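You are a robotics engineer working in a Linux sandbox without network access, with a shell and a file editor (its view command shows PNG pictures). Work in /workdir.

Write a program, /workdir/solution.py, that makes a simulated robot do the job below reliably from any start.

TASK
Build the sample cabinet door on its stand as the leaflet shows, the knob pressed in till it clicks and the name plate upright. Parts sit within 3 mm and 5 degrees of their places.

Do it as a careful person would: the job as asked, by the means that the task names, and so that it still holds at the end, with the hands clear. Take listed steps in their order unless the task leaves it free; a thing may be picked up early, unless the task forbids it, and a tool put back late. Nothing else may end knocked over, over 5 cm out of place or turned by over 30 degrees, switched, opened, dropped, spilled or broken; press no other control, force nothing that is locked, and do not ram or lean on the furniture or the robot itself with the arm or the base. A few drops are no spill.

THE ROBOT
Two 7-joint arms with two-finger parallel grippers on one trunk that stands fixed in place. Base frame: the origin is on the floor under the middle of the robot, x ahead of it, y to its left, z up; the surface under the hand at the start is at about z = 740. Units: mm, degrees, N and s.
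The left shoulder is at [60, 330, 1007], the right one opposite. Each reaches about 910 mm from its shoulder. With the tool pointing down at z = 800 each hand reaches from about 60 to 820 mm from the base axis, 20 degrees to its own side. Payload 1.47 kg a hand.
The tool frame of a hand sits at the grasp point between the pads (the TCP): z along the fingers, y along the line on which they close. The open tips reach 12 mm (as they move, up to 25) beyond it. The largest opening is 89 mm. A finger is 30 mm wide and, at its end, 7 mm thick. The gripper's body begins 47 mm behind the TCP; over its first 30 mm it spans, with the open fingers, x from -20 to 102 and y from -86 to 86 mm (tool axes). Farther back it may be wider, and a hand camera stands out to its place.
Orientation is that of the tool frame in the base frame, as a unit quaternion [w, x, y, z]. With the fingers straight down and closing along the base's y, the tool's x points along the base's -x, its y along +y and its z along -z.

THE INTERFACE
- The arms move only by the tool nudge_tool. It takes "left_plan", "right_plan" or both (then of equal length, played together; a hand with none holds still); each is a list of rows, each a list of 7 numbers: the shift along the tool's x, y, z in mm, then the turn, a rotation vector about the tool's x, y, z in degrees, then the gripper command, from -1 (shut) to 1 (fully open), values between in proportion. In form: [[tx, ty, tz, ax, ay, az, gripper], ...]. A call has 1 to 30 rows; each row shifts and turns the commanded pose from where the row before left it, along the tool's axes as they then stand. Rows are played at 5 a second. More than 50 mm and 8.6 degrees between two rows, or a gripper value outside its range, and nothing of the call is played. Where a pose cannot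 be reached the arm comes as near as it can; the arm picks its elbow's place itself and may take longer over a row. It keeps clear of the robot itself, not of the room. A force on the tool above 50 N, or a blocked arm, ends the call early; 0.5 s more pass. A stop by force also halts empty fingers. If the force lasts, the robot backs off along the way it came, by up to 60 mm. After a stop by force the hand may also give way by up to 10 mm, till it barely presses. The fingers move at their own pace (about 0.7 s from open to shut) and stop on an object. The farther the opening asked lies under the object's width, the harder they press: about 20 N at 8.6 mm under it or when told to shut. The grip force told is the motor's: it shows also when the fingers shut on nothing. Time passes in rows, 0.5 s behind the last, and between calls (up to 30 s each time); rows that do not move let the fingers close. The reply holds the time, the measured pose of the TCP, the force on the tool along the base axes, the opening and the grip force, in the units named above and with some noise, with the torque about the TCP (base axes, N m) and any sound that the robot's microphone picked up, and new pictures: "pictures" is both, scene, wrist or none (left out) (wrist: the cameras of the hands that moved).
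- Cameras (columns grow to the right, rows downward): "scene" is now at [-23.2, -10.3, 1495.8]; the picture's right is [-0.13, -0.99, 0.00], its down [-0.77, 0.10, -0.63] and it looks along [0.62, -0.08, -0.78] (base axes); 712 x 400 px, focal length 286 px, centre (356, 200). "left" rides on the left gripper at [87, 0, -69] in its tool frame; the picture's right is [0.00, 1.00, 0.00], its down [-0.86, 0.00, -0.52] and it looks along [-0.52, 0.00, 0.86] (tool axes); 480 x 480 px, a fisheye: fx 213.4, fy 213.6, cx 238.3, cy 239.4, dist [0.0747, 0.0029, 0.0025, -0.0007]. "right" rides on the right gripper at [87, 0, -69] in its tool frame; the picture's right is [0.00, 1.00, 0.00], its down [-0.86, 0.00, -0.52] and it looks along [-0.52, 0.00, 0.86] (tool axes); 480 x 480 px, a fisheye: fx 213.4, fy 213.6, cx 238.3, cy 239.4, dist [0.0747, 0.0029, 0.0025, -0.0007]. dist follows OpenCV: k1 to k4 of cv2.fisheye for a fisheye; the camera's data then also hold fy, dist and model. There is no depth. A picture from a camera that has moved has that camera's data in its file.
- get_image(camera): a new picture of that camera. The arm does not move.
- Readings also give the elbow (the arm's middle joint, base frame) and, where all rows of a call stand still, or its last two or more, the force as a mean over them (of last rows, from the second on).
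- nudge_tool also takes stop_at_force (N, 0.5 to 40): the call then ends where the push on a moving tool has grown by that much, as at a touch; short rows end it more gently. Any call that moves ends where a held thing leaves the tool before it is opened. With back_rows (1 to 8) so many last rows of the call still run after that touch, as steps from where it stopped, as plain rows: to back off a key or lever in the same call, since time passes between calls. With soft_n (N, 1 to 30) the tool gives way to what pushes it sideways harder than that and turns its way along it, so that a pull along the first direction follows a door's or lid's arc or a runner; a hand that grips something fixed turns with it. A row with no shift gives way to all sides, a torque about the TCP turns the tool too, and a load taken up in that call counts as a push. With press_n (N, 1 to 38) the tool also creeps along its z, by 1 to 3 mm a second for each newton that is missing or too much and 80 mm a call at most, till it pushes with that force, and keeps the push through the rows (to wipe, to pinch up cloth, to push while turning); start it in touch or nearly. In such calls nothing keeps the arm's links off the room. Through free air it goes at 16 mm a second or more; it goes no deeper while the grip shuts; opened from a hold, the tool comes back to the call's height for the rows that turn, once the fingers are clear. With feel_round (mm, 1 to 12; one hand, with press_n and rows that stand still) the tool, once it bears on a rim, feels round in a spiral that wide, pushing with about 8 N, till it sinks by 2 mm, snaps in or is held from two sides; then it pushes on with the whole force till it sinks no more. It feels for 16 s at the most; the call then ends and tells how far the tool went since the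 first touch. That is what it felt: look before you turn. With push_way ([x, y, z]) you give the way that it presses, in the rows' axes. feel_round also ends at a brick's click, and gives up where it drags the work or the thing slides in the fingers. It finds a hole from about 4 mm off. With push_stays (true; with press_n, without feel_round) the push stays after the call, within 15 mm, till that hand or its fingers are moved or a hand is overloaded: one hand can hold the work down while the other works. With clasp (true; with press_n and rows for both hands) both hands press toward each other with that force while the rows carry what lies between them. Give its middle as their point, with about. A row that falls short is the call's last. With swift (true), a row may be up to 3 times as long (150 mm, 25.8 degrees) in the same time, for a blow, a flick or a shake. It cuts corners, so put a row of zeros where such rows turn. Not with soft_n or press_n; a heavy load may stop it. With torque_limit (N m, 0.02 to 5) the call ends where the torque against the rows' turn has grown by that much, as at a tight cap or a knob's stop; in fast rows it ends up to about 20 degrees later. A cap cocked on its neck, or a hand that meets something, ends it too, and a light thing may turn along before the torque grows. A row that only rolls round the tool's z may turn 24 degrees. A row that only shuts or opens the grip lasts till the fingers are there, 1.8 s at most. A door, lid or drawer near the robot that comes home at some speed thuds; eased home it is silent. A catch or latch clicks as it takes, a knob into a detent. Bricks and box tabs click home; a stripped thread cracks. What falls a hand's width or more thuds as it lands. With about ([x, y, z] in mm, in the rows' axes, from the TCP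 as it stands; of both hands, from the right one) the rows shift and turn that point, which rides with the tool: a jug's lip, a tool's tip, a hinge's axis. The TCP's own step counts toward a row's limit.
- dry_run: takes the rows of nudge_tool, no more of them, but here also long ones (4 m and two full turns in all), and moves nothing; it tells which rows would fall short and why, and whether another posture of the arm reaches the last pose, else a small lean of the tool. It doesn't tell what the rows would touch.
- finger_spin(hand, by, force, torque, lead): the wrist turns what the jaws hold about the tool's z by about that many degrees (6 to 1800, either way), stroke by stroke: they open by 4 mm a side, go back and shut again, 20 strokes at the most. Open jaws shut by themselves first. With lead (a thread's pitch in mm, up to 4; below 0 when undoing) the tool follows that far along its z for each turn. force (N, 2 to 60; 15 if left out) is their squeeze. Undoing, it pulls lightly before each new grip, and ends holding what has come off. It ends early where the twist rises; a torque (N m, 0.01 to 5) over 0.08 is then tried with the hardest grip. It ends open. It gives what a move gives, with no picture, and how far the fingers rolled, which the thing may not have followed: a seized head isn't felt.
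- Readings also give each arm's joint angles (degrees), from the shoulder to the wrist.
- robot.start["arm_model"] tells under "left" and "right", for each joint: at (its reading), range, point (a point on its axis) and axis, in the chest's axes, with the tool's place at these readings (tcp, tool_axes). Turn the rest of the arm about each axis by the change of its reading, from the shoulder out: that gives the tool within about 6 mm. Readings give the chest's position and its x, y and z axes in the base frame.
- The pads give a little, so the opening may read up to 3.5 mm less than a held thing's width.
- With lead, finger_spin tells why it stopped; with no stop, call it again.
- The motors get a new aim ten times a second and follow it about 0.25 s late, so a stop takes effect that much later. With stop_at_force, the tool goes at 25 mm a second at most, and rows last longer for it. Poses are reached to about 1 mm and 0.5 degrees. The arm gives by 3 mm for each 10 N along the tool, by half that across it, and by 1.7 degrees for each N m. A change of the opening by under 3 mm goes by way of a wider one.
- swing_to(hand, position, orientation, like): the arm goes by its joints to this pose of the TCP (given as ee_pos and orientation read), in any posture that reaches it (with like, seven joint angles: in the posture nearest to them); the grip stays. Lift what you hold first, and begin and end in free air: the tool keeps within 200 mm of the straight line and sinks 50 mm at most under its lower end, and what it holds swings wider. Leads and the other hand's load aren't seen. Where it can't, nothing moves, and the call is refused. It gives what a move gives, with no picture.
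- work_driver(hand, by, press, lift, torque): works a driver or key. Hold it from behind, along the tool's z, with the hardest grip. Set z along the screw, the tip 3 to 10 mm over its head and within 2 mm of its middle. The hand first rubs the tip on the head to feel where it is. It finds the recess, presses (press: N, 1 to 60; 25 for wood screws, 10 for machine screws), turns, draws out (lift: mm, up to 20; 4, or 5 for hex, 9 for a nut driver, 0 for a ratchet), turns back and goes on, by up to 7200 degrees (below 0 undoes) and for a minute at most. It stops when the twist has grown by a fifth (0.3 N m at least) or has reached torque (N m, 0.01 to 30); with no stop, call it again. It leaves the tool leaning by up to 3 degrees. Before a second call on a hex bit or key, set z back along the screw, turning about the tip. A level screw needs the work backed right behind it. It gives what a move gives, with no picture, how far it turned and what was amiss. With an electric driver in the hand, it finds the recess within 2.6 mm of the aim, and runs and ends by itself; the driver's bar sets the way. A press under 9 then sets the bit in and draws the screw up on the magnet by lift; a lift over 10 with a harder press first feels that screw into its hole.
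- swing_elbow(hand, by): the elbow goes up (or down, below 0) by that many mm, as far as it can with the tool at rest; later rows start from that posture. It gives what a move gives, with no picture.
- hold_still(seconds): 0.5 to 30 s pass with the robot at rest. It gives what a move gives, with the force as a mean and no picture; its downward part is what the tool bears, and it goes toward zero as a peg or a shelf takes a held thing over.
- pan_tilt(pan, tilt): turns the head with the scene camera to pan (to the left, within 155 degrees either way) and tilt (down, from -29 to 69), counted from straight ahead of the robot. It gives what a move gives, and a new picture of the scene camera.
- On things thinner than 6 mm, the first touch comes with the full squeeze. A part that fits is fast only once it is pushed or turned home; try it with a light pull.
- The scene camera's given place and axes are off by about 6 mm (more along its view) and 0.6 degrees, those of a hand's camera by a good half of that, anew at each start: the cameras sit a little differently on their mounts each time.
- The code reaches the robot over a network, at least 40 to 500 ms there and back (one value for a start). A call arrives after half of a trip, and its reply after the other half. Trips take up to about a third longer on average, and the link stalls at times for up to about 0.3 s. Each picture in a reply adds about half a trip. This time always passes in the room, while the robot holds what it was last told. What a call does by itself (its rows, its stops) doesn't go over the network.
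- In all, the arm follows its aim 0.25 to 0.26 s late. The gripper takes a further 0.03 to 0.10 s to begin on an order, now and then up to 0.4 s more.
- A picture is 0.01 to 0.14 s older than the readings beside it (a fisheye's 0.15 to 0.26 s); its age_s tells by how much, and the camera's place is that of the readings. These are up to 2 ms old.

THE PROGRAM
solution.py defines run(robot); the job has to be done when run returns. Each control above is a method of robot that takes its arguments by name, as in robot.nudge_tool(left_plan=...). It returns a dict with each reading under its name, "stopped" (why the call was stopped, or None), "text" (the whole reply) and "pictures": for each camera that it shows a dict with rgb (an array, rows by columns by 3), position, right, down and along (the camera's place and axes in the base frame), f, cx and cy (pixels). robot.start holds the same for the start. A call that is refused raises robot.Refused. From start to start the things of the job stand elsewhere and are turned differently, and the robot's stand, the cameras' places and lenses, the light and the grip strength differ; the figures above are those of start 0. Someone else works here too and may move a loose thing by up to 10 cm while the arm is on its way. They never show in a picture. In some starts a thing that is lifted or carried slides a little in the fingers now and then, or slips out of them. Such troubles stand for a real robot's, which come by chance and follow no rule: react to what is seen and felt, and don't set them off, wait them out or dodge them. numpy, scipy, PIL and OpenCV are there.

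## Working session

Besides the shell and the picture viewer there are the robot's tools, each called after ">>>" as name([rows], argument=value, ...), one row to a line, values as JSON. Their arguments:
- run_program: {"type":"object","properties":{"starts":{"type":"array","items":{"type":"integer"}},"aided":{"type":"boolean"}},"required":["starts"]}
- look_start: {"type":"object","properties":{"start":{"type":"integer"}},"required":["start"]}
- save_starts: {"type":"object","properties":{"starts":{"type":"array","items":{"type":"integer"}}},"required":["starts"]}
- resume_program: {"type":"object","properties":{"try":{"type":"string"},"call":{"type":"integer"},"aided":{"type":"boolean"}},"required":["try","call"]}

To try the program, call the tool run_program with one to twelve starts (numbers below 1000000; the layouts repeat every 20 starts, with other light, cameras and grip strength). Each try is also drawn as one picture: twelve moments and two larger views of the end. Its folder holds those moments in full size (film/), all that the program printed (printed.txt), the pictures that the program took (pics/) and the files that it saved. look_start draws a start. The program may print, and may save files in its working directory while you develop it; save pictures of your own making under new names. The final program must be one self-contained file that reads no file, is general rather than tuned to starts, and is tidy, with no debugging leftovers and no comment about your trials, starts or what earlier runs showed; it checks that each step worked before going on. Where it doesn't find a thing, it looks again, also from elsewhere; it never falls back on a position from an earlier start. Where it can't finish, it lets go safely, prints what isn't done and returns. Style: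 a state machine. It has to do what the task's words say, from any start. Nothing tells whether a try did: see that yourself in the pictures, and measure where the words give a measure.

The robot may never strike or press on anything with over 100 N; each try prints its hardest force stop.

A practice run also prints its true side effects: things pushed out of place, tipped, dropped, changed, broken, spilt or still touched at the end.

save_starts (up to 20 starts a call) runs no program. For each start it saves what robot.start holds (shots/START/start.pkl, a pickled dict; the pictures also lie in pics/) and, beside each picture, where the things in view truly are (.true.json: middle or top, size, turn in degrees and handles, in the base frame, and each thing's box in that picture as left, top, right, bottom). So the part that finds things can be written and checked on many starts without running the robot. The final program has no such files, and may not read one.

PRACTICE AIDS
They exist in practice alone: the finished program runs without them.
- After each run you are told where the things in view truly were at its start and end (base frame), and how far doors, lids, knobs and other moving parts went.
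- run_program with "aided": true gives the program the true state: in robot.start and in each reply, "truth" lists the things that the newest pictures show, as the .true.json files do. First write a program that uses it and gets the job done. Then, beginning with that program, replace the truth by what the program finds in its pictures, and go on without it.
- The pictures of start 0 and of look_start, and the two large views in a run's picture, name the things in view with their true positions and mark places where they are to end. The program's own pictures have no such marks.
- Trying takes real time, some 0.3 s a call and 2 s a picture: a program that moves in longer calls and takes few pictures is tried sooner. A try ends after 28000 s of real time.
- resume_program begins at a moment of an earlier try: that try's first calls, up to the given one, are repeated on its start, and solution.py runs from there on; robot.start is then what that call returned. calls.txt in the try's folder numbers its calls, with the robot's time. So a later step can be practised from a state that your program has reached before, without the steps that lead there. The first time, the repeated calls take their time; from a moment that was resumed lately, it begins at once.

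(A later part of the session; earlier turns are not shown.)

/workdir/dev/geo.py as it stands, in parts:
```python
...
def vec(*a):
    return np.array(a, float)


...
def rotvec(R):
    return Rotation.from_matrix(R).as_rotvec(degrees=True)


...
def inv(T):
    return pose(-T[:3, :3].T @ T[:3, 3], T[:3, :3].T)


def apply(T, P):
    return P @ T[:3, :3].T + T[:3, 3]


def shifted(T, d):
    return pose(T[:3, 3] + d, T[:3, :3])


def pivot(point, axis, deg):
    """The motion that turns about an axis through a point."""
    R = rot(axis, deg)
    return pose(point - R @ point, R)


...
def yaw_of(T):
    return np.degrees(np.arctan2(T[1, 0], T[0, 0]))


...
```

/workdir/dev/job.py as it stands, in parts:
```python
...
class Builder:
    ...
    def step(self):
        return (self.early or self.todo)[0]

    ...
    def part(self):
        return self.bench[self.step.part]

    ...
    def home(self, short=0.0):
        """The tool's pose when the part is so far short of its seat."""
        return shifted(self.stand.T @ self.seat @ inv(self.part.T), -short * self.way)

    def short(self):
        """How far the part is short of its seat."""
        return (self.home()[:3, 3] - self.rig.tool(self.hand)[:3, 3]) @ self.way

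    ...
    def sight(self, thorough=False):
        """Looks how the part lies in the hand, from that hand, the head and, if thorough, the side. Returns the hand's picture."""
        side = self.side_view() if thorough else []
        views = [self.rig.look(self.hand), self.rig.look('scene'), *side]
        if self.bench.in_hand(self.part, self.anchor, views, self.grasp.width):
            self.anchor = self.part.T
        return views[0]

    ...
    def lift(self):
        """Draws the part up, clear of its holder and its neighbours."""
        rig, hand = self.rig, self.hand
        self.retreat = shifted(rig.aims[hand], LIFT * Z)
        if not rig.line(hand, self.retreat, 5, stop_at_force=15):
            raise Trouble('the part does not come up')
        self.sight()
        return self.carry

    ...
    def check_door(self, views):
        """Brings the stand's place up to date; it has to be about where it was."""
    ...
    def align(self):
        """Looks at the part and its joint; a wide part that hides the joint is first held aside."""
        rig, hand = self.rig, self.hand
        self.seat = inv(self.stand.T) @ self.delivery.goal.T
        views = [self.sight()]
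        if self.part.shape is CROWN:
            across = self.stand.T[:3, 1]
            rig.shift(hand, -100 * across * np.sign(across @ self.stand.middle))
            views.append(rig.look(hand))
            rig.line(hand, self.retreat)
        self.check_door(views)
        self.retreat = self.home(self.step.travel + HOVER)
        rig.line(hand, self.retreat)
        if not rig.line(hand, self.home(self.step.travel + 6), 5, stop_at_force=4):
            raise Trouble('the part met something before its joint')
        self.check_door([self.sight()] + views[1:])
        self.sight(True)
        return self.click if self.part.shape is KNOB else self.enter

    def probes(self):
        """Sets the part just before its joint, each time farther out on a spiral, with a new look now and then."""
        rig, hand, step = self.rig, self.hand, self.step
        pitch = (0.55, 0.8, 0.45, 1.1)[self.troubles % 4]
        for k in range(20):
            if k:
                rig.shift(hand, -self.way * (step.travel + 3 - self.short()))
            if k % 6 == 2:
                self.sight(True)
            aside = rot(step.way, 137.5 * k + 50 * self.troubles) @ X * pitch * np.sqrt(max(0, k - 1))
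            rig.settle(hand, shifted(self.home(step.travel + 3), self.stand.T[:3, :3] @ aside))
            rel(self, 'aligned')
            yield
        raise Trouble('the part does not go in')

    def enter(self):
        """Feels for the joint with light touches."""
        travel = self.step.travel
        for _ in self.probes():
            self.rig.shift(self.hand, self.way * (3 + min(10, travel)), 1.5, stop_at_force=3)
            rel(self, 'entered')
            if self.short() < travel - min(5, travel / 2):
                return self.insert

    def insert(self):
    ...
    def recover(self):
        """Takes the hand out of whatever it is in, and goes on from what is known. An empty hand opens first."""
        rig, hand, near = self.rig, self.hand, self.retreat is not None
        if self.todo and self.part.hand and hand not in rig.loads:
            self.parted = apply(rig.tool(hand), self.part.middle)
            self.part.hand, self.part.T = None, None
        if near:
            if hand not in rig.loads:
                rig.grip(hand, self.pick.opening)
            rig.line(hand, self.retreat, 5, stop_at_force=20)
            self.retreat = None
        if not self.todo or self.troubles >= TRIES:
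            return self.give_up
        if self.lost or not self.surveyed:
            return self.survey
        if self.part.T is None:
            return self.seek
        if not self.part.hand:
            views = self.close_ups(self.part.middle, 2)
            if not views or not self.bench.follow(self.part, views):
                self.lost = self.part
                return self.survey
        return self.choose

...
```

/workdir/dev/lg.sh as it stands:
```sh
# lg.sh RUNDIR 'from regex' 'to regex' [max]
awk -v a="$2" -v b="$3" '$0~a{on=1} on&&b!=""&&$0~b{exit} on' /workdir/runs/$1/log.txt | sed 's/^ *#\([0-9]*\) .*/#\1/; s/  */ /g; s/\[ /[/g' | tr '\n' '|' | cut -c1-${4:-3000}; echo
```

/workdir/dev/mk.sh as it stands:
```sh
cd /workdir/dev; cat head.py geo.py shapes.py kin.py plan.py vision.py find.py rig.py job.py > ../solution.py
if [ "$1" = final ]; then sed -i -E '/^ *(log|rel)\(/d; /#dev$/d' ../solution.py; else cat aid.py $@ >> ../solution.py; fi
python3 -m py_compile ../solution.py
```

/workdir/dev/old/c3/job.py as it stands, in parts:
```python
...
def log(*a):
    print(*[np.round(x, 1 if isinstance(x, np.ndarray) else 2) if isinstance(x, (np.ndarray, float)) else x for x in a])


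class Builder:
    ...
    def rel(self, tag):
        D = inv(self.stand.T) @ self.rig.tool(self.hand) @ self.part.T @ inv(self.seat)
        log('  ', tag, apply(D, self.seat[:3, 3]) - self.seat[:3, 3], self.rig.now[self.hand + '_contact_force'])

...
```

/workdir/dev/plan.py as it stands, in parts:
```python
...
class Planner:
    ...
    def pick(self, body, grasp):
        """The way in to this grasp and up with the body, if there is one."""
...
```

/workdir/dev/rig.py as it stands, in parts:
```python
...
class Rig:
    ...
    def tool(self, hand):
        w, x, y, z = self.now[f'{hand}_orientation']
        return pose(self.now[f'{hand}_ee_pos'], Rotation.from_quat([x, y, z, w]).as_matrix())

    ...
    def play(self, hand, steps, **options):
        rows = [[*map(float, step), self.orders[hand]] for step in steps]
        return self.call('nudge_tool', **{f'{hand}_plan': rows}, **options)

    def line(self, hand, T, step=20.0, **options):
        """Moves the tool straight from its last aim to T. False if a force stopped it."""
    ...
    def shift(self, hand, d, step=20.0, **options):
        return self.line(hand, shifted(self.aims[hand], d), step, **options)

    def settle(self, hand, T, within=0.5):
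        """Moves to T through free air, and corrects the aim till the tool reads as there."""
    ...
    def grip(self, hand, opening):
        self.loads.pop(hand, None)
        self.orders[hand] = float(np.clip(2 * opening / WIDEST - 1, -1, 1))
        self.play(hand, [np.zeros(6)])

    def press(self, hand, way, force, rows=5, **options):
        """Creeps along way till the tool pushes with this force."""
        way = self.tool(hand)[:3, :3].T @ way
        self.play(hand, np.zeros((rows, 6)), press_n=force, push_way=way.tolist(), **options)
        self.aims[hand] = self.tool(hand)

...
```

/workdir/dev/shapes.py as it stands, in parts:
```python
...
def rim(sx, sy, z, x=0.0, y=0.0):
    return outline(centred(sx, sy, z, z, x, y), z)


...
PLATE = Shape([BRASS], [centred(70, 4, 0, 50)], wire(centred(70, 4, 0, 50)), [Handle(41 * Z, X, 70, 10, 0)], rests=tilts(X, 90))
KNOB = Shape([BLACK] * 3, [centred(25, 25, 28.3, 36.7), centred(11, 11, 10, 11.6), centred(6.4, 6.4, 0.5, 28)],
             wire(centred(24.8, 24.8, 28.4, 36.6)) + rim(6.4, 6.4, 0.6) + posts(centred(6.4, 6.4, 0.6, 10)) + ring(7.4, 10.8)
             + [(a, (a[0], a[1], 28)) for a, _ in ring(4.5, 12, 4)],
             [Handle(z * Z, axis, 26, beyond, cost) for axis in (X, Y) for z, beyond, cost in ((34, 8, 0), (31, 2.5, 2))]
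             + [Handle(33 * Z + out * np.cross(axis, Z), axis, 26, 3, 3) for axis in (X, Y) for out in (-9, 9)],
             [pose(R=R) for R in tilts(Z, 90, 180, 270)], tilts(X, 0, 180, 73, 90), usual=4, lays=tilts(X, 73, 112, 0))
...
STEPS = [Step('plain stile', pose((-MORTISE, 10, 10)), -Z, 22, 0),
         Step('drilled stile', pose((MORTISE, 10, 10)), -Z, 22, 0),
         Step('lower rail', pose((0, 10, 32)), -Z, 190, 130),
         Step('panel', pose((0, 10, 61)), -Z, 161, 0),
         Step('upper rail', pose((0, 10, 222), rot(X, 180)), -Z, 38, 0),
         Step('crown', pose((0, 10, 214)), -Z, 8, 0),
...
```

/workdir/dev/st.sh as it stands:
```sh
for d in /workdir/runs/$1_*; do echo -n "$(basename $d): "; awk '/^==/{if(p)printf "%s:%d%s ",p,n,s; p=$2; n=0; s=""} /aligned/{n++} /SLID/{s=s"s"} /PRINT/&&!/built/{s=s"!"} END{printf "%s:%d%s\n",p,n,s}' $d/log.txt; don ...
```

```bash
cd /workdir/dev; python3 - <<'E'
import re
s=open('job.py').read()
s=s.replace("""        self.check_door([self.sight()] + views[1:])
        self.sight(True)
        return self.click if self.part.shape is KNOB else self.enter
""","""        self.check_door([self.sight()] + views[1:])
        return self.click if self.part.shape is KNOB else self.enter
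""")
s=s.replace("""            if k % 6 == 2:
                self.sight(True)
""","""            if k % 6 == 2:
                self.sight(k > 2 or self.part.shape is KNOB)
""")
s=s.replace("""        rig, hand = self.rig, self.hand
        for _ in self.probes():
            for force in (2.5, 4, 6):""","""        rig, hand = self.rig, self.hand
        self.sight(True)
        for _ in self.probes():
            for force in (2.5, 4, 6):""")
open('job.py','w').write(s)
E
cat > e8.py <<'E'
def experiment(b):
    b.early=[]; b.todo=[STEPS[-1]]
    state=b.survey
    while state!=b.enter: state=state()
    rig,hand=b.rig,b.hand
    def twist(angles,**kw):
        T=rig.aims[hand]; c=apply(T@b.part.T,b.part.shape.middle)
        way=[pivot(c,Z,a)@T for a in [0]+list(angles)]
        steps=[np.r_[D[:3,3],rotvec(D[:3,:3])] for D in (inv(p)@q for p,q in zip(way,way[1:]))]
        r=rig.play(hand,steps,push_way=(T[:3,:3].T@b.way).tolist(),**kw); rig.aims[hand]=rig.tool(hand)
    for dx,dy,da in ((0,0,0),(0,0,1.5),(0,1.2,0),(1.5,0,0),(0.8,-0.8,-1.2),(0,-2,0.5)):
        for s in 'BCDE':
            H=b.home(25); c=apply(H@b.part.T,b.part.shape.middle)
            T=shifted(pivot(c,Z,da)@H,b.stand.T[:3,:3]@vec(dx,dy,0))
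            rig.settle(hand,T)
            rig.shift(hand,b.way*13,1.5,stop_at_force=3); a=b.short()
            if a>17:
                try:
                    if s=='B': rig.press(hand,b.way,10,8)
                    if s=='C': rig.press(hand,b.way,7,12,soft_n=1.5)
                    if s=='D': twist(np.r_[np.linspace(0,2,8)[1:],np.linspace(2,-2,15)[1:]],press_n=5,torque_limit=0.25)
                    if s=='E': rig.press(hand,b.way,8,5,feel_round=2.5)
                except Refusal as e: log('refused',e)
            D=inv(b.stand.T)@rig.tool(hand)@b.part.T@inv(b.seat)
            log('TRIAL',dx,dy,da,s,a,b.short(),apply(D,b.seat[:3,3])-b.seat[:3,3],yaw_of(D),rig.now[hand+'_contact_force'])
            rig.shift(hand,-b.way*(28-b.short()),4)
        b.check_door([b.sight()])
E
sh mk.sh e8.py
```

```text
(no output)
```

>>> run_program(starts=[32], aided=true)

```text
start 32: the program ran to its end; ended at 443 s after 267 calls; force stops 0; side effects: sd plate is still touched; picture: runs/025_start32/film.png
truly, at the start (base frame, mm): sample stand middle [517.0, -122.0, 756.0], turned 97.0 degrees; plain stile middle [586.0, 60.0, 854.0], turned -89.0 degrees; drilled stile middle [532.0, 125.0, 854.0], turned -89.0 degrees; door rail middle [349.0, -259.0, 759.0], turned -55.0 degrees; door rail middle [368.0, -73.0, 759.0], turned -83.0 degrees; door panel middle [579.0, -359.0, 814.0], turned -98.0 degrees; crown moulding middle [251.0, -55.0, 751.0], turned 93.0 degrees; name plate middle [505.0, -349.0, 773.0], turned -98.0 degrees; square knob middle [687.0, 132.0, 758.0], turned -77.0 degrees; slate strip middle [476.0, 237.0, 746.0], turned -87.0 degrees; amber strip middle [526.0, 237.0, 746.0], turned -94.0 degrees; stile holder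 middle [528.0, 92.0, 755.0], turned -89.0 degrees; panel holder middle [544.0, -354.0, 754.0], turned -98.0 degrees; pearl strip middle [576.0, 237.0, 746.0], turned -88.0 degrees; black strip middle [491.0, 377.0, 746.0], turned -88.0 degrees; square stone tile middle [641.0, 237.0, 746.0], turned -96.0 degrees
truly, at the end (base frame, mm): sample stand middle [517.0, -122.0, 756.0], turned 97.0 degrees; plain stile middle [586.0, 60.0, 854.0], turned -89.0 degrees; drilled stile middle [532.0, 125.0, 854.0], turned -89.0 degrees; door rail middle [349.0, -259.0, 759.0], turned -55.0 degrees; door rail middle [368.0, -73.0, 759.0], turned -83.0 degrees; door panel middle [579.0, -359.0, 814.0], turned -98.0 degrees; crown moulding middle [251.0, -55.0, 751.0], turned 93.0 degrees; name plate middle [558.0, -116.0, 803.0], turned 98.0 degrees; square knob middle [687.0, 132.0, 758.0], turned -77.0 degrees; leaflet middle [764.0, -209.0, 873.0], turned -89.0 degrees; stile holder middle [528.0, 92.0, 755.0], turned -89.0 degrees; panel holder middle [544.0, -354.0, 754.0], turned -98.0 degrees; pearl strip middle [576.0, 237.0, 746.0], turned -88.0 degrees; amber strip middle [526.0, 237.0, 746.0], turned -94.0 degrees; slate strip middle [476.0, 237.0, 746.0], turned -87.0 degrees; square stone tile middle [641.0, 237.0, 746.0], turned -96.0 degrees
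```

```bash
cd /workdir; grep -E "TRIAL|refused|door|held" runs/025_start32/log.txt | sed 's/  */ /g' | cut -c1-170; grep '!' runs/025_start32/log.txt | cut -c1-260 | head -12
```

```text
 held [-0.6 0.1 0.3] [-0.2 -0.1 0.2] 0.84 84.59 84.59 
 held [ 0.8 -0.2 0.4] [-0.3 -0.3 0.3] 0.63 69.72 69.72 
 door [0.3 0.2] -0.03 0.83 189.98
 held [ 0.8 -0. 0.6] [-0.3 -0.2 0.3] 0.77 85.2 85.2 
 door [ 0.1 -0.2] 0.03 0.84 175.95
TRIAL 0 0 0 B 20.3 -0.4 [-0.8 0.1 -0.4] 0.1 [-3.5, -3.9, 8.4]
TRIAL 0 0 0 C 20.6 -0.2 [-0.7 0. -0.2] 0.22 [0.1, -1.2, 2.0]
TRIAL 0 0 0 D 20.3 17.1 [-0.8 0.2 17.1] 1.14 [-0.3, -0.2, 0.7]
 ! nudge_tool 221.2 {'stopped': '5 (right hand): it sank and bears again, or is held from two sides; the commanded pose is now the measured one', 'ool went since the firs
TRIAL 0 0 0 E 20.9 -0.4 [-1.1 -0.4 -0.4] 0.33 [0.0, -0.5, 1.2]
 held [ 0.4 -0.3 1.1] [-0.2 -1.7 0.5] 0.77 87.51 87.51 
 door [-0.1 0.1] -0.01 0.82 175.23
TRIAL 0 0 1.5 B 21.18 20.88 [ 0.7 -1.8 20.9] 1.37 [-1.7, -0.9, 10.3]
TRIAL 0 0 1.5 C 20.58 3.38 [-0.8 0.6 3.4] 0.91 [0.2, -0.7, 1.5]
TRIAL 0 0 1.5 D 20.48 20.48 [-0.2 0.1 20.5] 2.17 [-0.7, -0.5, 0.5]
 ! nudge_tool 265.5 {'stopped': '5 (right hand): it sank and bears again, or is held from two sides; the commanded pose is now the measured one', 'ool went since the firs
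TRIAL 0 0 1.5 E 20.88 -1.02 [-0.9 0.3 -1. ] 0.33 [0.5, 0.6, 0.8]
 held [ 1.3 -0.4 0.3] [ 0.1 -3. 0.6] 0.8 61.72 87.35 SLID
 door [-0. 0.] 0.04 0.82 172.39
TRIAL 0 1.2 0 B 11.78 11.78 [-0.6 1.1 11.8] 0.17 [0.4, -0.3, 0.6]
TRIAL 0 1.2 0 C 12.18 12.18 [-0.4 1. 12.2] 0.05 [0.2, 0.9, -1.4]
TRIAL 0 1.2 0 D 12.48 12.48 [-0.6 1. 12.5] 0.05 [-0.2, 0.9, 0.6]
 ! nudge_tool 301.0 {'stopped': '5 (right hand): it sank and bears again, or is held from two sides; the commanded pose is now the measured one', 'ool went since the firs
TRIAL 0 1.2 0 E 20.98 -0.42 [-0.2 0.1 -0.4] 0.28 [0.2, -0.6, 0.7]
 held [-0.2 -0.3 -0.3] [ 0.1 -0.3 0.3] 0.81 88.16 88.16 
 door [ 0.2 -0.2] -0.04 0.79 156.3
TRIAL 1.5 0 0 B 22.04 21.84 [ 2.2 -0.5 21.9] -0.2 [-1.8, -2.5, 10.3]
TRIAL 1.5 0 0 C 21.74 14.94 [-0.4 1.3 14.9] 0.02 [-0.5, 0.8, 0.2]
TRIAL 1.5 0 0 D 21.94 21.44 [ 0.5 1. 21.4] -1.83 [-3.3, -3.1, 6.6]
 ! nudge_tool 345.3 {'stopped': '5 (right hand): it sank and bears again, or is held from two sides; the commanded pose is now the measured one', 'ool went since the firs
TRIAL 1.5 0 0 E 21.44 0.04 [0. 0.7 0. ] 0.02 [-0.2, 0.7, 0.1]
 held [ 0.1 -0.4 0.2] [ 0.2 -1. 0.3] 0.83 90.31 90.31 
 door [-0.1 -0. ] -0.03 0.84 146.02
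TRIAL 0.8 -0.8 -1.2 B 21.65 21.05 [ 1.7 -2.1 21.1] -1.09 [-2.5, -2.0, 11.5]
TRIAL 0.8 -0.8 -1.2 C 21.45 21.25 [ 1.4 -2. 21.3] -1.08 [-0.2, 0.3, 6.2]
TRIAL 0.8 -0.8 -1.2 D 21.65 21.45 [ 1.1 -1.6 21.4] -3.28 [-0.7, 0.2, 3.2]
 ! nudge_tool 392.5 {'stopped': '5 (right hand): it sank and bears again, or is held from two sides; the commanded pose is now the measured one', 'ool went since the firs
TRIAL 0.8 -0.8 -1.2 E 21.55 -0.65 [ 0.6 0.7 -0.6] -0.06 [-0.3, -0.4, 1.2]
 held [-0.1 -0.3 -0. ] [ 0.2 -0.8 0.2] 0.81 88.92 88.92 
 door [ 0.1 -0. ] 0.03 0.86 141.93
TRIAL 0 -2 0.5 B 21.92 21.42 [ 0.4 -3. 21.4] 0.49 [-1.3, -1.4, 8.4]
TRIAL 0 -2 0.5 C 21.72 21.52 [ 1.1 -3.7 21.5] 0.49 [-0.8, -1.2, 6.4]
TRIAL 0 -2 0.5 D 22.02 21.62 [ 1.5 -2.8 21.6] -1.58 [0.9, 1.0, 4.9]
 ! nudge_tool 438.7 {'stopped': '5 (right hand): it sank and bears again, or is held from two sides; the commanded pose is now the measured one', 'ool went since the firs
TRIAL 0 -2 0.5 E 21.92 -0.18 [ 0.3 0.9 -0.2] 0.14 [-1.7, 0.3, 0.4]
 held [ 0. -0.3 0.1] [ 0.2 -0.8 0.1] 0.81 88.36 88.36 
 door [ 0.1 -0.1] -0.04 0.84 141.98
   ! nudge_tool 212.4 {'stopped': 'stopped in row 8 (right hand): the torque grew by the amount asked; the commanded pose is now the measured one'}
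   ! nudge_tool 221.2 {'stopped': '5 (right hand): it sank and bears again, or is held from two sides; the commanded pose is now the measured one', 'ool went since the first touch': [-0.8, -0.3, -20.8]}
   ! nudge_tool 253.5 {'stopped': 'stopped in row 4 (right hand): the torque grew by the amount asked; the commanded pose is now the measured one'}
   ! nudge_tool 265.5 {'stopped': '5 (right hand): it sank and bears again, or is held from two sides; the commanded pose is now the measured one', 'ool went since the first touch': [-1.4, -1.6, -21.8]}
   ! nudge_tool 301.0 {'stopped': '5 (right hand): it sank and bears again, or is held from two sides; the commanded pose is now the measured one', 'ool went since the first touch': [1.0, -0.2, -21.0]}
   ! nudge_tool 345.3 {'stopped': '5 (right hand): it sank and bears again, or is held from two sides; the commanded pose is now the measured one', 'ool went since the first touch': [-0.9, -1.0, -21.3]}
   ! nudge_tool 392.5 {'stopped': '5 (right hand): it sank and bears again, or is held from two sides; the commanded pose is now the measured one', 'ool went since the first touch': [-2.4, -1.1, -22.0]}
   ! nudge_tool 438.7 {'stopped': '5 (right hand): it sank and bears again, or is held from two sides; the commanded pose is now the measured one', 'ool went since the first touch': [-3.8, -0.7, -22.1]}
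```

```bash
cd /workdir/dev; sh lg.sh 024_start34 '== upper' '== knob' 3500; echo; sh lg.sh 023_start20 '== lower' '== panel' 1800
```

```text
== upper rail left 19 4.32 lean [15. 15.] 0.0 38 fence 2 t 583.7|#66| seen 0.42 0.18 0.89 81.43|#67| seen 0.37 0.13 0.89 81.82| grip 18.8 28.1|#68|#69| held [0.4 0.1 0. ] [0.1 0.4 -0.1] 0.89 64.26 64.26 | ! swing_to 619.4 {'stopped': 'stopped (left hand): the held thing left the tool; the commanded pose is now the measured one', 'stopped (left hand)': 'the held thing left the tool; the commanded pose is now the measured one'}|PRINT upper rail: the left hand lost its load| ! swing_to 620.5 {'stopped': 'stopped (left hand): the held thing left the tool; the commanded pose is now the measured one', 'stopped (left hand)': 'the held thing left the tool; the commanded pose is now the measured one'}|PRINT upper rail: the left arm was stopped on its way|#70|#71|#72|#73|#74|#75|survey [-4.2 -0.6 -8.7 -0.1 -0. -0.3] [-0.6 1.1 0.7 -0.1 0.4 -0. ] [1. -3.1 4.6 -0.2 0.3 -0.1]|#76|#77|== upper rail left 19 5.23 lean [15. 15.] 0.0 38 fence 2 t 693.4|#78| seen 1.02 0.11 0.85 81.81|#79| seen 0.37 0.06 0.88 83.47| grip 19.0 28.2|#80|#81| held [0.4 0.2 -0. ] [0.1 0.1 -0. ] 0.84 61.54 61.54 |#82|#83| held [0.1 0.1 -0. ] [0.1 -0.1 -0.1] 0.82 74.06 74.06 | door [0.3 -0.4] -0.28 0.73 185.16|#84|#85| held [0.2 -0.2 0.2] [-0. -0.2 -0.2] 0.82 74.28 74.28 | door [0.2 0.3] -0.03 0.73 187.64|#86| side [1.3 0.8 -0.4 0.2 -0.1 0.2] 0.81 557.63|#87|#88| held [0.2 -0.3 -0.5] [0.1 -0.1 -0. ] 0.75 134.18 134.18 | aligned [0.5 -0.4 40.7] [0.1, -0.3, -0.5]| entered [0.1 -0.2 26.8] [0.2, 0.4, -0.3]| on [-1. -1. 0.6] [0.1, -0.5, 0.0]| pressed [-0.2 1. 0.2] [-0.6, 2.7, 11.1]|#89| sits 0.9 0.38 0.82 81.15|== crown right 45 5.97 lean [0.3 0.3] 0.0 8 fence 2 t 793.4|#90| seen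 0.91 0.12 0.89 121.67|#91| seen 0.33 0.13 0.85 92.0| grip 44.8 28.3|#92|#93| held [0.5 0.7 0.8] [-0.2 -0.3 -0.2] 0.9 74.21 74.21 | ! swing_to 830.5 {'stopped': 'stopped (right hand): the held thing left the tool; the commanded pose is now the measured one', 'heard': 'thud', 'stopped (right hand)': 'the held thing left the tool; the commanded pose is now the measured one'}|PRINT crown: the right hand lost its load|#94|#95|#96|#97|#98|#99|#100|survey [-4.2 -0.6 -8.7 -0.1 -0. -0.3] [-0.6 1.1 0.7 -0.1 0.4 -0. ] [1. -3.1 4.6 -0.2 0.3 -0.1]|#101|#102|== crown right 45 5.74 lean [15. 15.] 0.0 8 fence 2 t 890.8|#103| seen 0.39 0.02 0.93 123.58|#104| seen 0.29 0.0 0.89 84.0| grip 44.9 27.7|#105|#106| held [0.3 0.5 0.5] [-0.1 -0.3 0.2] 0.88 72.97 72.97 |#107|#108| held [0.2 0.7 0.1] [0.1 -0.4 0.2] 0.89 89.79 89.79 |#109| door [-1. 0.9] 0.05 0.72 337.29|#110|#111| held [0.1 0.6 0.3] [0. -0.3 0.1] 0.88 88.16 88.16 | door [-0. 0.1] -0.07 0.72 375.78|#112| side [0.7 1.5 2.1 0.4 -0.1 0.2] 0.8 514.61|#113|#114| held [-0.3 0.5 -0. ] [0.7 -0.1 -0.1] 0.84 148.73 148.73 | aligned [-0.5 -0.2 10.4] [-1.6, -0.3, -0.1]| entered [-0.3 1. -0. ] [-0.5, -0.2, -0.3]| pressed [-0.8 1.4 -0.9] [-1.0, -1.9, 11.5]|#115| sits 1.76 0.62 0.95 123.95|


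== lower rail right 19 7.36 lean [15. 15.] 91.57 190 fence 2 t 297.9|#31| seen 0.84 0.1 0.91 145.78|#32| seen 0.23 0.09 0.8 139.63| grip 18.9 26.8|PRINT lower rail: the right hand lost its load|#33|#34|#35|#36|#37|#38|survey [-2.1 4.1 -0.8 -0.1 -0. 0. ] [-1.1 3. -2.3 -0. 0.4 0.1] [-5.7 -4.2 6.1 0.4 -0.5 -0.2]|#39|#40|== lower rail right 19 7.36 lean [15. 15.] 91.57 190 fence 2 t 398.6|#41| seen 0.28 0.12 0.9 145.86|#42| seen 0.26 0.04 0.81 139.57| grip 19.4 26.7|#43|#44| held [0.2 0.9 -0.3] [-0.1 -0.2 -0.3] 0.8 117.61 117.61 |#45|#46| held [0.3 0.7 -0.3] [-0.1 -0.2 -0. ] 0.71 120.15 120.15 | door [-0.1 -0.1] -0.01 0.81 173.5|#47|#48| held [-0. 0.6 0.1] [0. -0.1 -0.2] 0.71 120.71 120.71 | door [0.1 -0.1] -0.12 0.79 176.82| aligned [-0.4 -0.2 192.9] [-0.8, 0.3, -0.8]| entered [-0.4 -0.1 179.8] [0.0, -0.2, -0.7]| on [-0.2 -0.3 99.9] [-0.2, 0.2, 0.2]| on [0.2 0.4 91.5] [-0.3, 0.5, -0.2]|#49| sits 0.71 0.29 0.87 119.28|
```

```bash
cd /workdir/dev; python3 - <<'E'
s=open('job.py').read()
s=s.replace('''        """Feels for the joint with light touches."""
        travel = self.step.travel
        for _ in self.probes():
            self.rig.shift(self.hand, self.way * (3 + min(10, travel)), 1.5, stop_at_force=3)
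            rel(self, 'entered')
            if self.short() < travel - min(5, travel / 2):
                return self.insert
''','''        """Feels for the joint with light touches; the plate, which is held stiffly, can also be slid round on its rim."""
        rig, hand, travel = self.rig, self.hand, self.step.travel
        entered = travel - min(5, travel / 2)
        for _ in self.probes():
            rig.shift(hand, self.way * (3 + min(10, travel)), 1.5, stop_at_force=3)
            rel(self, 'entered')
            if self.short() >= entered and self.part.shape is PLATE:
                rig.press(hand, self.way, 8, feel_round=2.5)
                rel(self, 'felt')
            if self.short() < entered:
                return self.insert
''')
s=s.replace('''        rig, hand, near = self.rig, self.hand, self.retreat is not None
        if self.todo and self.part.hand and hand not in rig.loads:
            self.parted = apply(rig.tool(hand), self.part.middle)
            self.part.hand, self.part.T = None, None
        if near:
            if hand not in rig.loads:
                rig.grip(hand, self.pick.opening)
            rig.line(hand, self.retreat, 5, stop_at_force=20)
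''','''        rig, hand = self.rig, self.hand
        if self.todo and self.part.hand and hand not in rig.loads:
            self.parted = apply(rig.tool(hand), self.part.middle)
            self.part.hand, self.part.T = None, None
        if self.pick and hand not in rig.loads:
            rig.grip(hand, self.pick.opening)
        if self.retreat is not None:
            rig.line(hand, self.retreat, 5, stop_at_force=20)
''')
open('job.py','w').write(s)
E
sh mk.sh
```

```text
(no output)
```

>>> run_program(starts=[27,28,29,30,33,36], aided=true)

```text
start 27: the program ran to its end; ended at 1113 s after 550 calls; force stops 0; side effects: none; picture: runs/026_start27/film.png
truly, at the start (base frame, mm): sample stand middle [541.0, -93.0, 756.0], turned 91.0 degrees; plain stile middle [641.0, 98.0, 854.0], turned -100.0 degrees; drilled stile middle [601.0, 173.0, 854.0], turned -100.0 degrees; door rail middle [379.0, 170.0, 759.0], turned -171.0 degrees; door rail middle [423.0, -33.0, 759.0], turned -87.0 degrees; door panel middle [465.0, -307.0, 814.0], turned -87.0 degrees; crown moulding middle [291.0, -146.0, 751.0], turned -85.0 degrees; name plate middle [390.0, -311.0, 773.0], turned -87.0 degrees; square knob middle [333.0, 88.0, 758.0], turned 120.0 degrees; stile holder middle [590.0, 141.0, 755.0], turned -100.0 degrees; slate strip middle [526.0, 287.0, 746.0], turned -87.0 degrees; panel holder middle [430.0, -309.0, 754.0], turned -87.0 degrees; amber strip middle [576.0, 287.0, 746.0], turned -94.0 degrees; pearl strip middle [626.0, 287.0, 746.0], turned -88.0 degrees; square stone tile middle [691.0, 287.0, 746.0], turned -96.0 degrees; wick cup middle [566.0, -436.0, 769.0], turned -90.0 degrees
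truly, at the end (base frame, mm): sample stand middle [541.0, -93.0, 756.0], turned 91.0 degrees; plain stile middle [532.0, -169.0, 856.0], turned 91.0 degrees; drilled stile middle [530.0, -17.0, 856.0], turned 91.0 degrees; door rail middle [531.0, -92.0, 791.0], turned -89.0 degrees; door rail middle [531.0, -92.0, 943.0], turned -89.0 degrees; door panel middle [531.0, -92.0, 867.0], turned -89.0 degrees; crown moulding middle [531.0, -93.0, 964.0], turned -89.0 degrees; square knob middle [547.0, -11.0, 917.0], turned -81.0 degrees; panel holder middle [430.0, -309.0, 754.0], turned -87.0 degrees
lower rail: the stand or a holder is not to be seen
crown: the part has been moved
The door is built.

start 28: the program ran to its end; ended at 2295 s after 1550 calls; force stops 0; side effects: none; picture: runs/026_start28/film.png
truly, at the start (base frame, mm): sample stand middle [523.0, -32.0, 756.0], turned -91.0 degrees; plain stile middle [562.0, 146.0, 854.0], turned -103.0 degrees; drilled stile middle [525.0, 222.0, 854.0], turned -103.0 degrees; door rail middle [412.0, -265.0, 759.0], turned 8.0 degrees; door rail middle [411.0, 1.0, 759.0], turned -91.0 degrees; door panel middle [597.0, -268.0, 814.0], turned -91.0 degrees; crown moulding middle [314.0, -49.0, 751.0], turned 77.0 degrees; name plate middle [522.0, -267.0, 773.0], turned -91.0 degrees; square knob middle [664.0, -44.0, 758.0], turned -9.0 degrees; panel holder middle [562.0, -267.0, 754.0], turned -91.0 degrees; stile holder middle [513.0, 191.0, 755.0], turned -103.0 degrees; wick cup middle [566.0, -386.0, 769.0], turned -90.0 degrees; slate strip middle [526.0, 337.0, 746.0], turned -87.0 degrees; amber strip middle [576.0, 337.0, 746.0], turned -94.0 degrees; basil pot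 middle [671.0, -386.0, 791.0], turned -90.0 degrees; wick cup middle [566.0, -468.0, 769.0], turned -90.0 degrees
truly, at the end (base frame, mm): sample stand middle [523.0, -33.0, 756.0], turned -91.0 degrees; plain stile middle [534.0, 44.0, 856.0], turned -91.0 degrees; drilled stile middle [532.0, -109.0, 856.0], turned -91.0 degrees; door rail middle [533.0, -32.0, 791.0], turned -91.0 degrees; door rail middle [533.0, -32.0, 943.0], turned -91.0 degrees; door panel middle [533.0, -32.0, 867.0], turned -91.0 degrees; crown moulding middle [532.0, -32.0, 965.0], turned 89.0 degrees; name plate middle [481.0, -32.0, 775.0], turned -91.0 degrees; square knob middle [515.0, -114.0, 917.0], turned 89.0 degrees
knob: the part does not go in
knob: the part does not go in
knob: the part does not go in
knob: the part does not go in
knob: the part does not go in
The door is built.

start 29: the program ran to its end; ended at 1040 s after 558 calls; force stops 0; side effects: none; picture: runs/026_start29/film.png
truly, at the start (base frame, mm): sample stand middle [539.0, -229.0, 756.0], turned 90.0 degrees; plain stile middle [650.0, -36.0, 854.0], turned -98.0 degrees; drilled stile middle [607.0, 37.0, 854.0], turned -98.0 degrees; door rail middle [433.0, -436.0, 759.0], turned -85.0 degrees; door rail middle [426.0, -145.0, 759.0], turned -92.0 degrees; door panel middle [616.0, -463.0, 814.0], turned -97.0 degrees; crown moulding middle [345.0, -243.0, 751.0], turned -97.0 degrees; name plate middle [542.0, -454.0, 773.0], turned -97.0 degrees; square knob middle [656.0, -182.0, 758.0], turned 88.0 degrees; stile holder middle [597.0, 5.0, 755.0], turned -98.0 degrees; slate strip middle [526.0, 137.0, 746.0], turned -87.0 degrees; amber strip middle [576.0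, 137.0, 746.0], turned -94.0 degrees; pearl strip middle [626.0, 137.0, 746.0], turned -88.0 degrees; square stone tile middle [691.0, 137.0, 746.0], turned -96.0 degrees; black strip middle [541.0, 277.0, 746.0], turned -88.0 degrees; copper strip middle [601.0, 277.0, 746.0], turned -89.0 degrees
truly, at the end (base frame, mm): sample stand middle [539.0, -229.0, 756.0], turned 90.0 degrees; plain stile middle [530.0, -305.0, 856.0], turned 90.0 degrees; drilled stile middle [529.0, -154.0, 856.0], turned 90.0 degrees; door rail middle [529.0, -230.0, 791.0], turned -89.0 degrees; door rail middle [529.0, -230.0, 943.0], turned -89.0 degrees; door panel middle [529.0, -229.0, 867.0], turned -89.0 degrees; crown moulding middle [529.0, -229.0, 964.0], turned -90.0 degrees; name plate middle [581.0, -229.0, 775.0], turned 90.0 degrees; square knob middle [546.0, -149.0, 917.0], turned 123.0 degrees
lower rail: the stand or a holder is not to be seen
The door is built.

start 30: the program ran to its end; ended at 952 s after 538 calls; force stops 0; side effects: none; picture: runs/026_start30/film.png
truly, at the start (base frame, mm): sample stand middle [469.0, -124.0, 756.0], turned -94.0 degrees; plain stile middle [534.0, 57.0, 854.0], turned -98.0 degrees; drilled stile middle [491.0, 130.0, 854.0], turned -98.0 degrees; door rail middle [414.0, -363.0, 759.0], turned -109.0 degrees; door rail middle [364.0, -96.0, 759.0], turned -96.0 degrees; door panel middle [584.0, -343.0, 814.0], turned -87.0 degrees; crown moulding middle [304.0, -154.0, 751.0], turned -88.0 degrees; name plate middle [509.0, -347.0, 773.0], turned -87.0 degrees; square knob middle [280.0, 37.0, 758.0], turned -29.0 degrees; stile holder middle [481.0, 98.0, 755.0], turned -98.0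 degrees; slate strip middle [476.0, 237.0, 746.0], turned -87.0 degrees; amber strip middle [526.0, 237.0, 746.0], turned -94.0 degrees; pearl strip middle [576.0, 237.0, 746.0], turned -88.0 degrees; panel holder middle [549.0, -345.0, 754.0], turned -87.0 degrees
truly, at the end (base frame, mm): sample stand middle [469.0, -123.0, 756.0], turned -94.0 degrees; plain stile middle [483.0, -48.0, 856.0], turned -93.0 degrees; drilled stile middle [474.0, -200.0, 856.0], turned -93.0 degrees; door rail middle [479.0, -124.0, 791.0], turned -94.0 degrees; door rail middle [479.0, -124.0, 943.0], turned -93.0 degrees; door panel middle [479.0, -124.0, 867.0], turned -94.0 degrees; crown moulding middle [479.0, -125.0, 964.0], turned -93.0 degrees; name plate middle [427.0, -121.0, 775.0], turned -94.0 degrees; square knob middle [457.0, -204.0, 917.0], turned -96.0 degrees; wick cup middle [516.0, -486.0, 769.0], turned -90.0 degrees; black strip middle [491.0, 377.0, 746.0], turned -88.0 degrees
The door is built.

start 33: the program ran to its end; ended at 920 s after 530 calls; force stops 0; side effects: none; picture: runs/026_start33/film.png
truly, at the start (base frame, mm): sample stand middle [473.0, -120.0, 756.0], turned -89.0 degrees; plain stile middle [535.0, 75.0, 854.0], turned -80.0 degrees; drilled stile middle [471.0, 130.0, 854.0], turned -80.0 degrees; door rail middle [303.0, -219.0, 759.0], turned 87.0 degrees; door rail middle [360.0, -103.0, 759.0], turned -82.0 degrees; door panel middle [453.0, -340.0, 814.0], turned -90.0 degrees; crown moulding middle [237.0, -157.0, 751.0], turned -96.0 degrees; name plate middle [378.0, -340.0, 773.0], turned -90.0 degrees; square knob middle [611.0, -155.0, 758.0], turned -146.0 degrees; stile holder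 middle [472.0, 97.0, 755.0], turned -80.0 degrees; slate strip middle [476.0, 237.0, 746.0], turned -87.0 degrees; panel holder middle [418.0, -340.0, 754.0], turned -90.0 degrees; amber strip middle [526.0, 237.0, 746.0], turned -94.0 degrees; pearl strip middle [576.0, 237.0, 746.0], turned -88.0 degrees
truly, at the end (base frame, mm): sample stand middle [473.0, -120.0, 756.0], turned -89.0 degrees; plain stile middle [481.0, -44.0, 856.0], turned -89.0 degrees; drilled stile middle [484.0, -196.0, 856.0], turned -89.0 degrees; door rail middle [483.0, -120.0, 791.0], turned 91.0 degrees; door rail middle [483.0, -120.0, 943.0], turned -89.0 degrees; door panel middle [483.0, -121.0, 867.0], turned -89.0 degrees; crown moulding middle [483.0, -120.0, 964.0], turned -89.0 degrees; name plate middle [432.0, -121.0, 775.0], turned -89.0 degrees; square knob middle [467.0, -202.0, 917.0], turned -89.0 degrees; panel holder middle [418.0, -340.0, 754.0], turned -90.0 degrees; wick cup middle [516.0, -486.0, 769.0], turned -90.0 degrees; black strip middle [491.0, 377.0, 746.0], turned -88.0 degrees
The door is built.

start 36: the program ran to its end; ended at 934 s after 495 calls; force stops 0; side effects: none; picture: runs/026_start36/film.png
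truly, at the start (base frame, mm): sample stand middle [552.0, -166.0, 756.0], turned -92.0 degrees; plain stile middle [623.0, 22.0, 854.0], turned -83.0 degrees; drilled stile middle [563.0, 81.0, 854.0], turned -83.0 degrees; door rail middle [377.0, -410.0, 759.0], turned 120.0 degrees; door rail middle [449.0, -112.0, 759.0], turned -82.0 degrees; door panel middle [606.0, -405.0, 814.0], turned -100.0 degrees; crown moulding middle [344.0, -51.0, 751.0], turned -103.0 degrees; name plate middle [532.0, -393.0, 773.0], turned -100.0 degrees; square knob middle [665.0, -154.0, 758.0], turned -108.0 degrees; stile holder middle [562.0, 48.0, 755.0], turned -83.0 degrees; slate strip middle [526.0, 187.0, 746.0], turned -87.0 degrees; amber strip middle [576.0, 187.0, 746.0], turned -94.0 degrees; panel holder middle [571.0, -399.0, 754.0], turned -100.0 degrees; pearl strip middle [626.0, 187.0, 746.0], turned -88.0 degrees; black strip middle [541.0, 327.0, 746.0], turned -88.0 degrees; wick cup middle [566.0, -536.0, 769.0], turned -90.0 degrees
truly, at the end (base frame, mm): sample stand middle [552.0, -166.0, 756.0], turned -92.0 degrees; plain stile middle [564.0, -90.0, 856.0], turned -92.0 degrees; drilled stile middle [559.0, -242.0, 856.0], turned -92.0 degrees; door rail middle [562.0, -166.0, 791.0], turned 88.0 degrees; door rail middle [562.0, -165.0, 943.0], turned -92.0 degrees; door panel middle [562.0, -165.0, 867.0], turned -92.0 degrees; crown moulding middle [562.0, -166.0, 964.0], turned -92.0 degrees; name plate middle [510.0, -164.0, 775.0], turned -92.0 degrees; square knob middle [542.0, -246.0, 917.0], turned -92.0 degrees
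The door is built.
```

```bash
cd /workdir/dev; sh st.sh 026; sh lg.sh 026_start28 '== knob' '== name' 2500; echo; P=knob python3 t13.py 26.28
```

```text
026_start27: knob:0 plain:1s drilled:2 lower:1 panel:1 upper:1 crown:0! crown:1 knob:2 name:1
026_start28: plain:2 drilled:2 lower:1 panel:1 upper:1 crown:1 knob:40ss!! knob:60s!s!! knob:1 name:1
026_start29: knob:0 plain:1 drilled:3 lower:1 panel:1s upper:1 crown:6s knob:2 name:1
026_start30: plain:1 drilled:2 lower:1 panel:1s upper:1 crown:1 knob:11 name:1
026_start33: plain:1 drilled:14 lower:1 panel:1 upper:1 crown:1 knob:2 name:1
026_start36: knob:0 plain:3 drilled:3 lower:1 panel:1 upper:1s crown:2s knob:1s name:1
== knob right 26 10.58 lean [45. 45.] 0.0 10 fence 2 t 602.1|#70| seen 0.44 0.58 0.76 42.43|#71| seen 0.29 0.9 0.64 56.0| grip 25.8 22.6|#72|#73| held [0.6 0. -0.1] [0. 0. -0.] 0.57 16.98 16.98 |#74|#75| held [-0. -0. 0.4] [0. -0. 0.] 0.06 1.79 1.79 | door [0.5 -1.3] 1.04 0.62 481.68|#76|#77| held [0. 0. -0.1] [-0. 0. 0.] 0.02 0.46 0.46 | door [0.1 -0.1] -0.04 0.65 497.41|#78| side [-3. 1.4 1.2 -0.1 0.4 -0.2] 0.7 476.36|#79|#80| held [1.7 0.1 2.2] [0. -4.7 -0.1] 0.72 8.33 39.26 SLID| aligned [-0.5 -12.7 0.2] [0.5, 0.2, -0.3]| pushed [-0.8 -5.3 -0.3] [-1.6, -0.1, -0.7]| aligned [-0.5 -13.4 0.9] [-0.3, -0.1, -1.0]| pushed [-0.5 -4.9 0.2] [-0.6, 0.6, -0.4]|#81| side [-1.1 1.3 1. -0. 0. -0.2] 0.72 473.75|#82|#83| held [0.4 0. 0.1] [0. -0. -0.] 0.76 40.17 40.17 | aligned [-0.6 -13.1 0.8] [0.2, 0.8, 0.3]| pushed [-0.3 -5.5 1.1] [-2.0, -0.7, 0.3]| aligned [0.1 -12.7 -0.5] [0.4, -0.6, 0.3]| pushed [0.9 -5.6 -0.3] [-1.1, 0.1, -0.1]| aligned [-0.8 -12.1 0.2] [0.4, -0.4, -0.9]| pushed [-1.1 -5.4 0.1] [-2.3, -0.4, -0.6]| aligned [0.7 -13.3 0.9] [1.2, 0.1, -0.2]| pushed [0.5 -5.3 0.7] [-2.1, -1.0, -0.4]| aligned [0.3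 -12.4 -1. ] [-0.2, -0.1, 0.0]| pushed [-0.5 -5.6 -0.4] [-1.4, -0.2, -0.5]| aligned [-0.3 -12.6 1.6] [-0.2, -0.1, -0.6]| pushed [0.3 -5.5 0.9] [-1.7, 0.2, -0.6]|#84| side [-0.7 1.6 0.6 -0. -0.1 -0.1] 0.7 471.02|#85|#86| held [0.7 0. 0.2] [-0. -0. -0.] 0.8 41.82 41.82 | aligned [1.3 -12.8 -1.3] [-0.3, 0.3, -0.1]| pushed [0.6 -5.9 -0.7] [-1.6, 0.4, -0.2]| aligned [-0.8 -13.3 -0.3] [-0.3, -0.5, -0.4]| pushed [0. -6.1 -0.3] [-1.3, -0.3, 0.0]| aligned [0.7 -12.4 1.5] [-0.3, 0.2, -0.1]| pushed [-0.1 -5.8 1.5] [-1.6, 0.2, -0.5]| aligned [1.2 -12.7 -2.2] [-0.3, -0.1, 0.1]| pushed [-0.1 -5.8 -1.2] [-0.5, -0.2, -0.1]| aligned [-0.7 -13.2 1.2] [0.0, -0.4, -1.3]| pushed [-1.7 -5.7 1.2] [-1.3, 0.4, 0.3]| aligned [2.4 -12.7 0.3] [-1.0, 0.1, 0.3]| pushed [2.4 -5.9 -0.1] [-1.7, 1.0, 0.1]|#87| side [-0.6 1.4 0.7 -0.1 -0.1 -0.2] 0.71 468.12|#88|#89| held [2.5 0. 0.4] [-0.1 -1. 0. ] 0.85 39.91 44.7 SLID| aligned [-2.6 -12.8 -2.1] [1.1, -1.1, 0.8]| pushed [-1.8 -8. -2. ] [-1.4, -0.2, 0.1]| aligned [0.4 -13.5 1.3] [-0.1, 0.1, -0.7]| pushed [-0.8 -7.3 1.9] [-1.7, -0.4, 0.0]| aligned [1.8 -13.2 -1.3] [-0.1, -1.0, -0.2]| pushed [2.3 -7.7 -1.5] [-2.1, 0.2, 0.1]| aligned [-2.5 -12.5 0.6] [-0.2, 0.2, 0.1]| pushed [-2.3 -7.9 -0.8] [-0.9, 0.6, 0.5]| aligned [1.3 -13.3 1.9] [1.0, 0.1, -0.2]| pushed [2.3 -7.9 1.8] [-2.0, -0.3, -0.2]| aligned [0. -12.9 -2.5] [-1.0, 0.2, -1.4]| pushed [-0.



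 26.28 knob: #72 [-1.9 -1.8] t0/0; #74 [-2.2 -1.7] t90/90; #76 [-2.3 -2. ] t90/90; #79s [-1.1 -3.1] t90/95; #82 [-1.3 -2.4] t86/90; 
 26.28 knob: #112 [-0.9  0.7] t72/73; #114 [-1.2  0.3] t89/90; #116 [-0.6  0. ] t89/90; #119s [-0.9 -1.1] t89/101; #122 [-1.5 -1.5] t78/90; 
 26.28 knob: #168 [-0.1 -0.7] t73/73; #170 [-0.9  0.4] t89/90; #172 [-0.1 -0.2] t89/90; #175 [ 0.2 -0.3] t89/90; 
```

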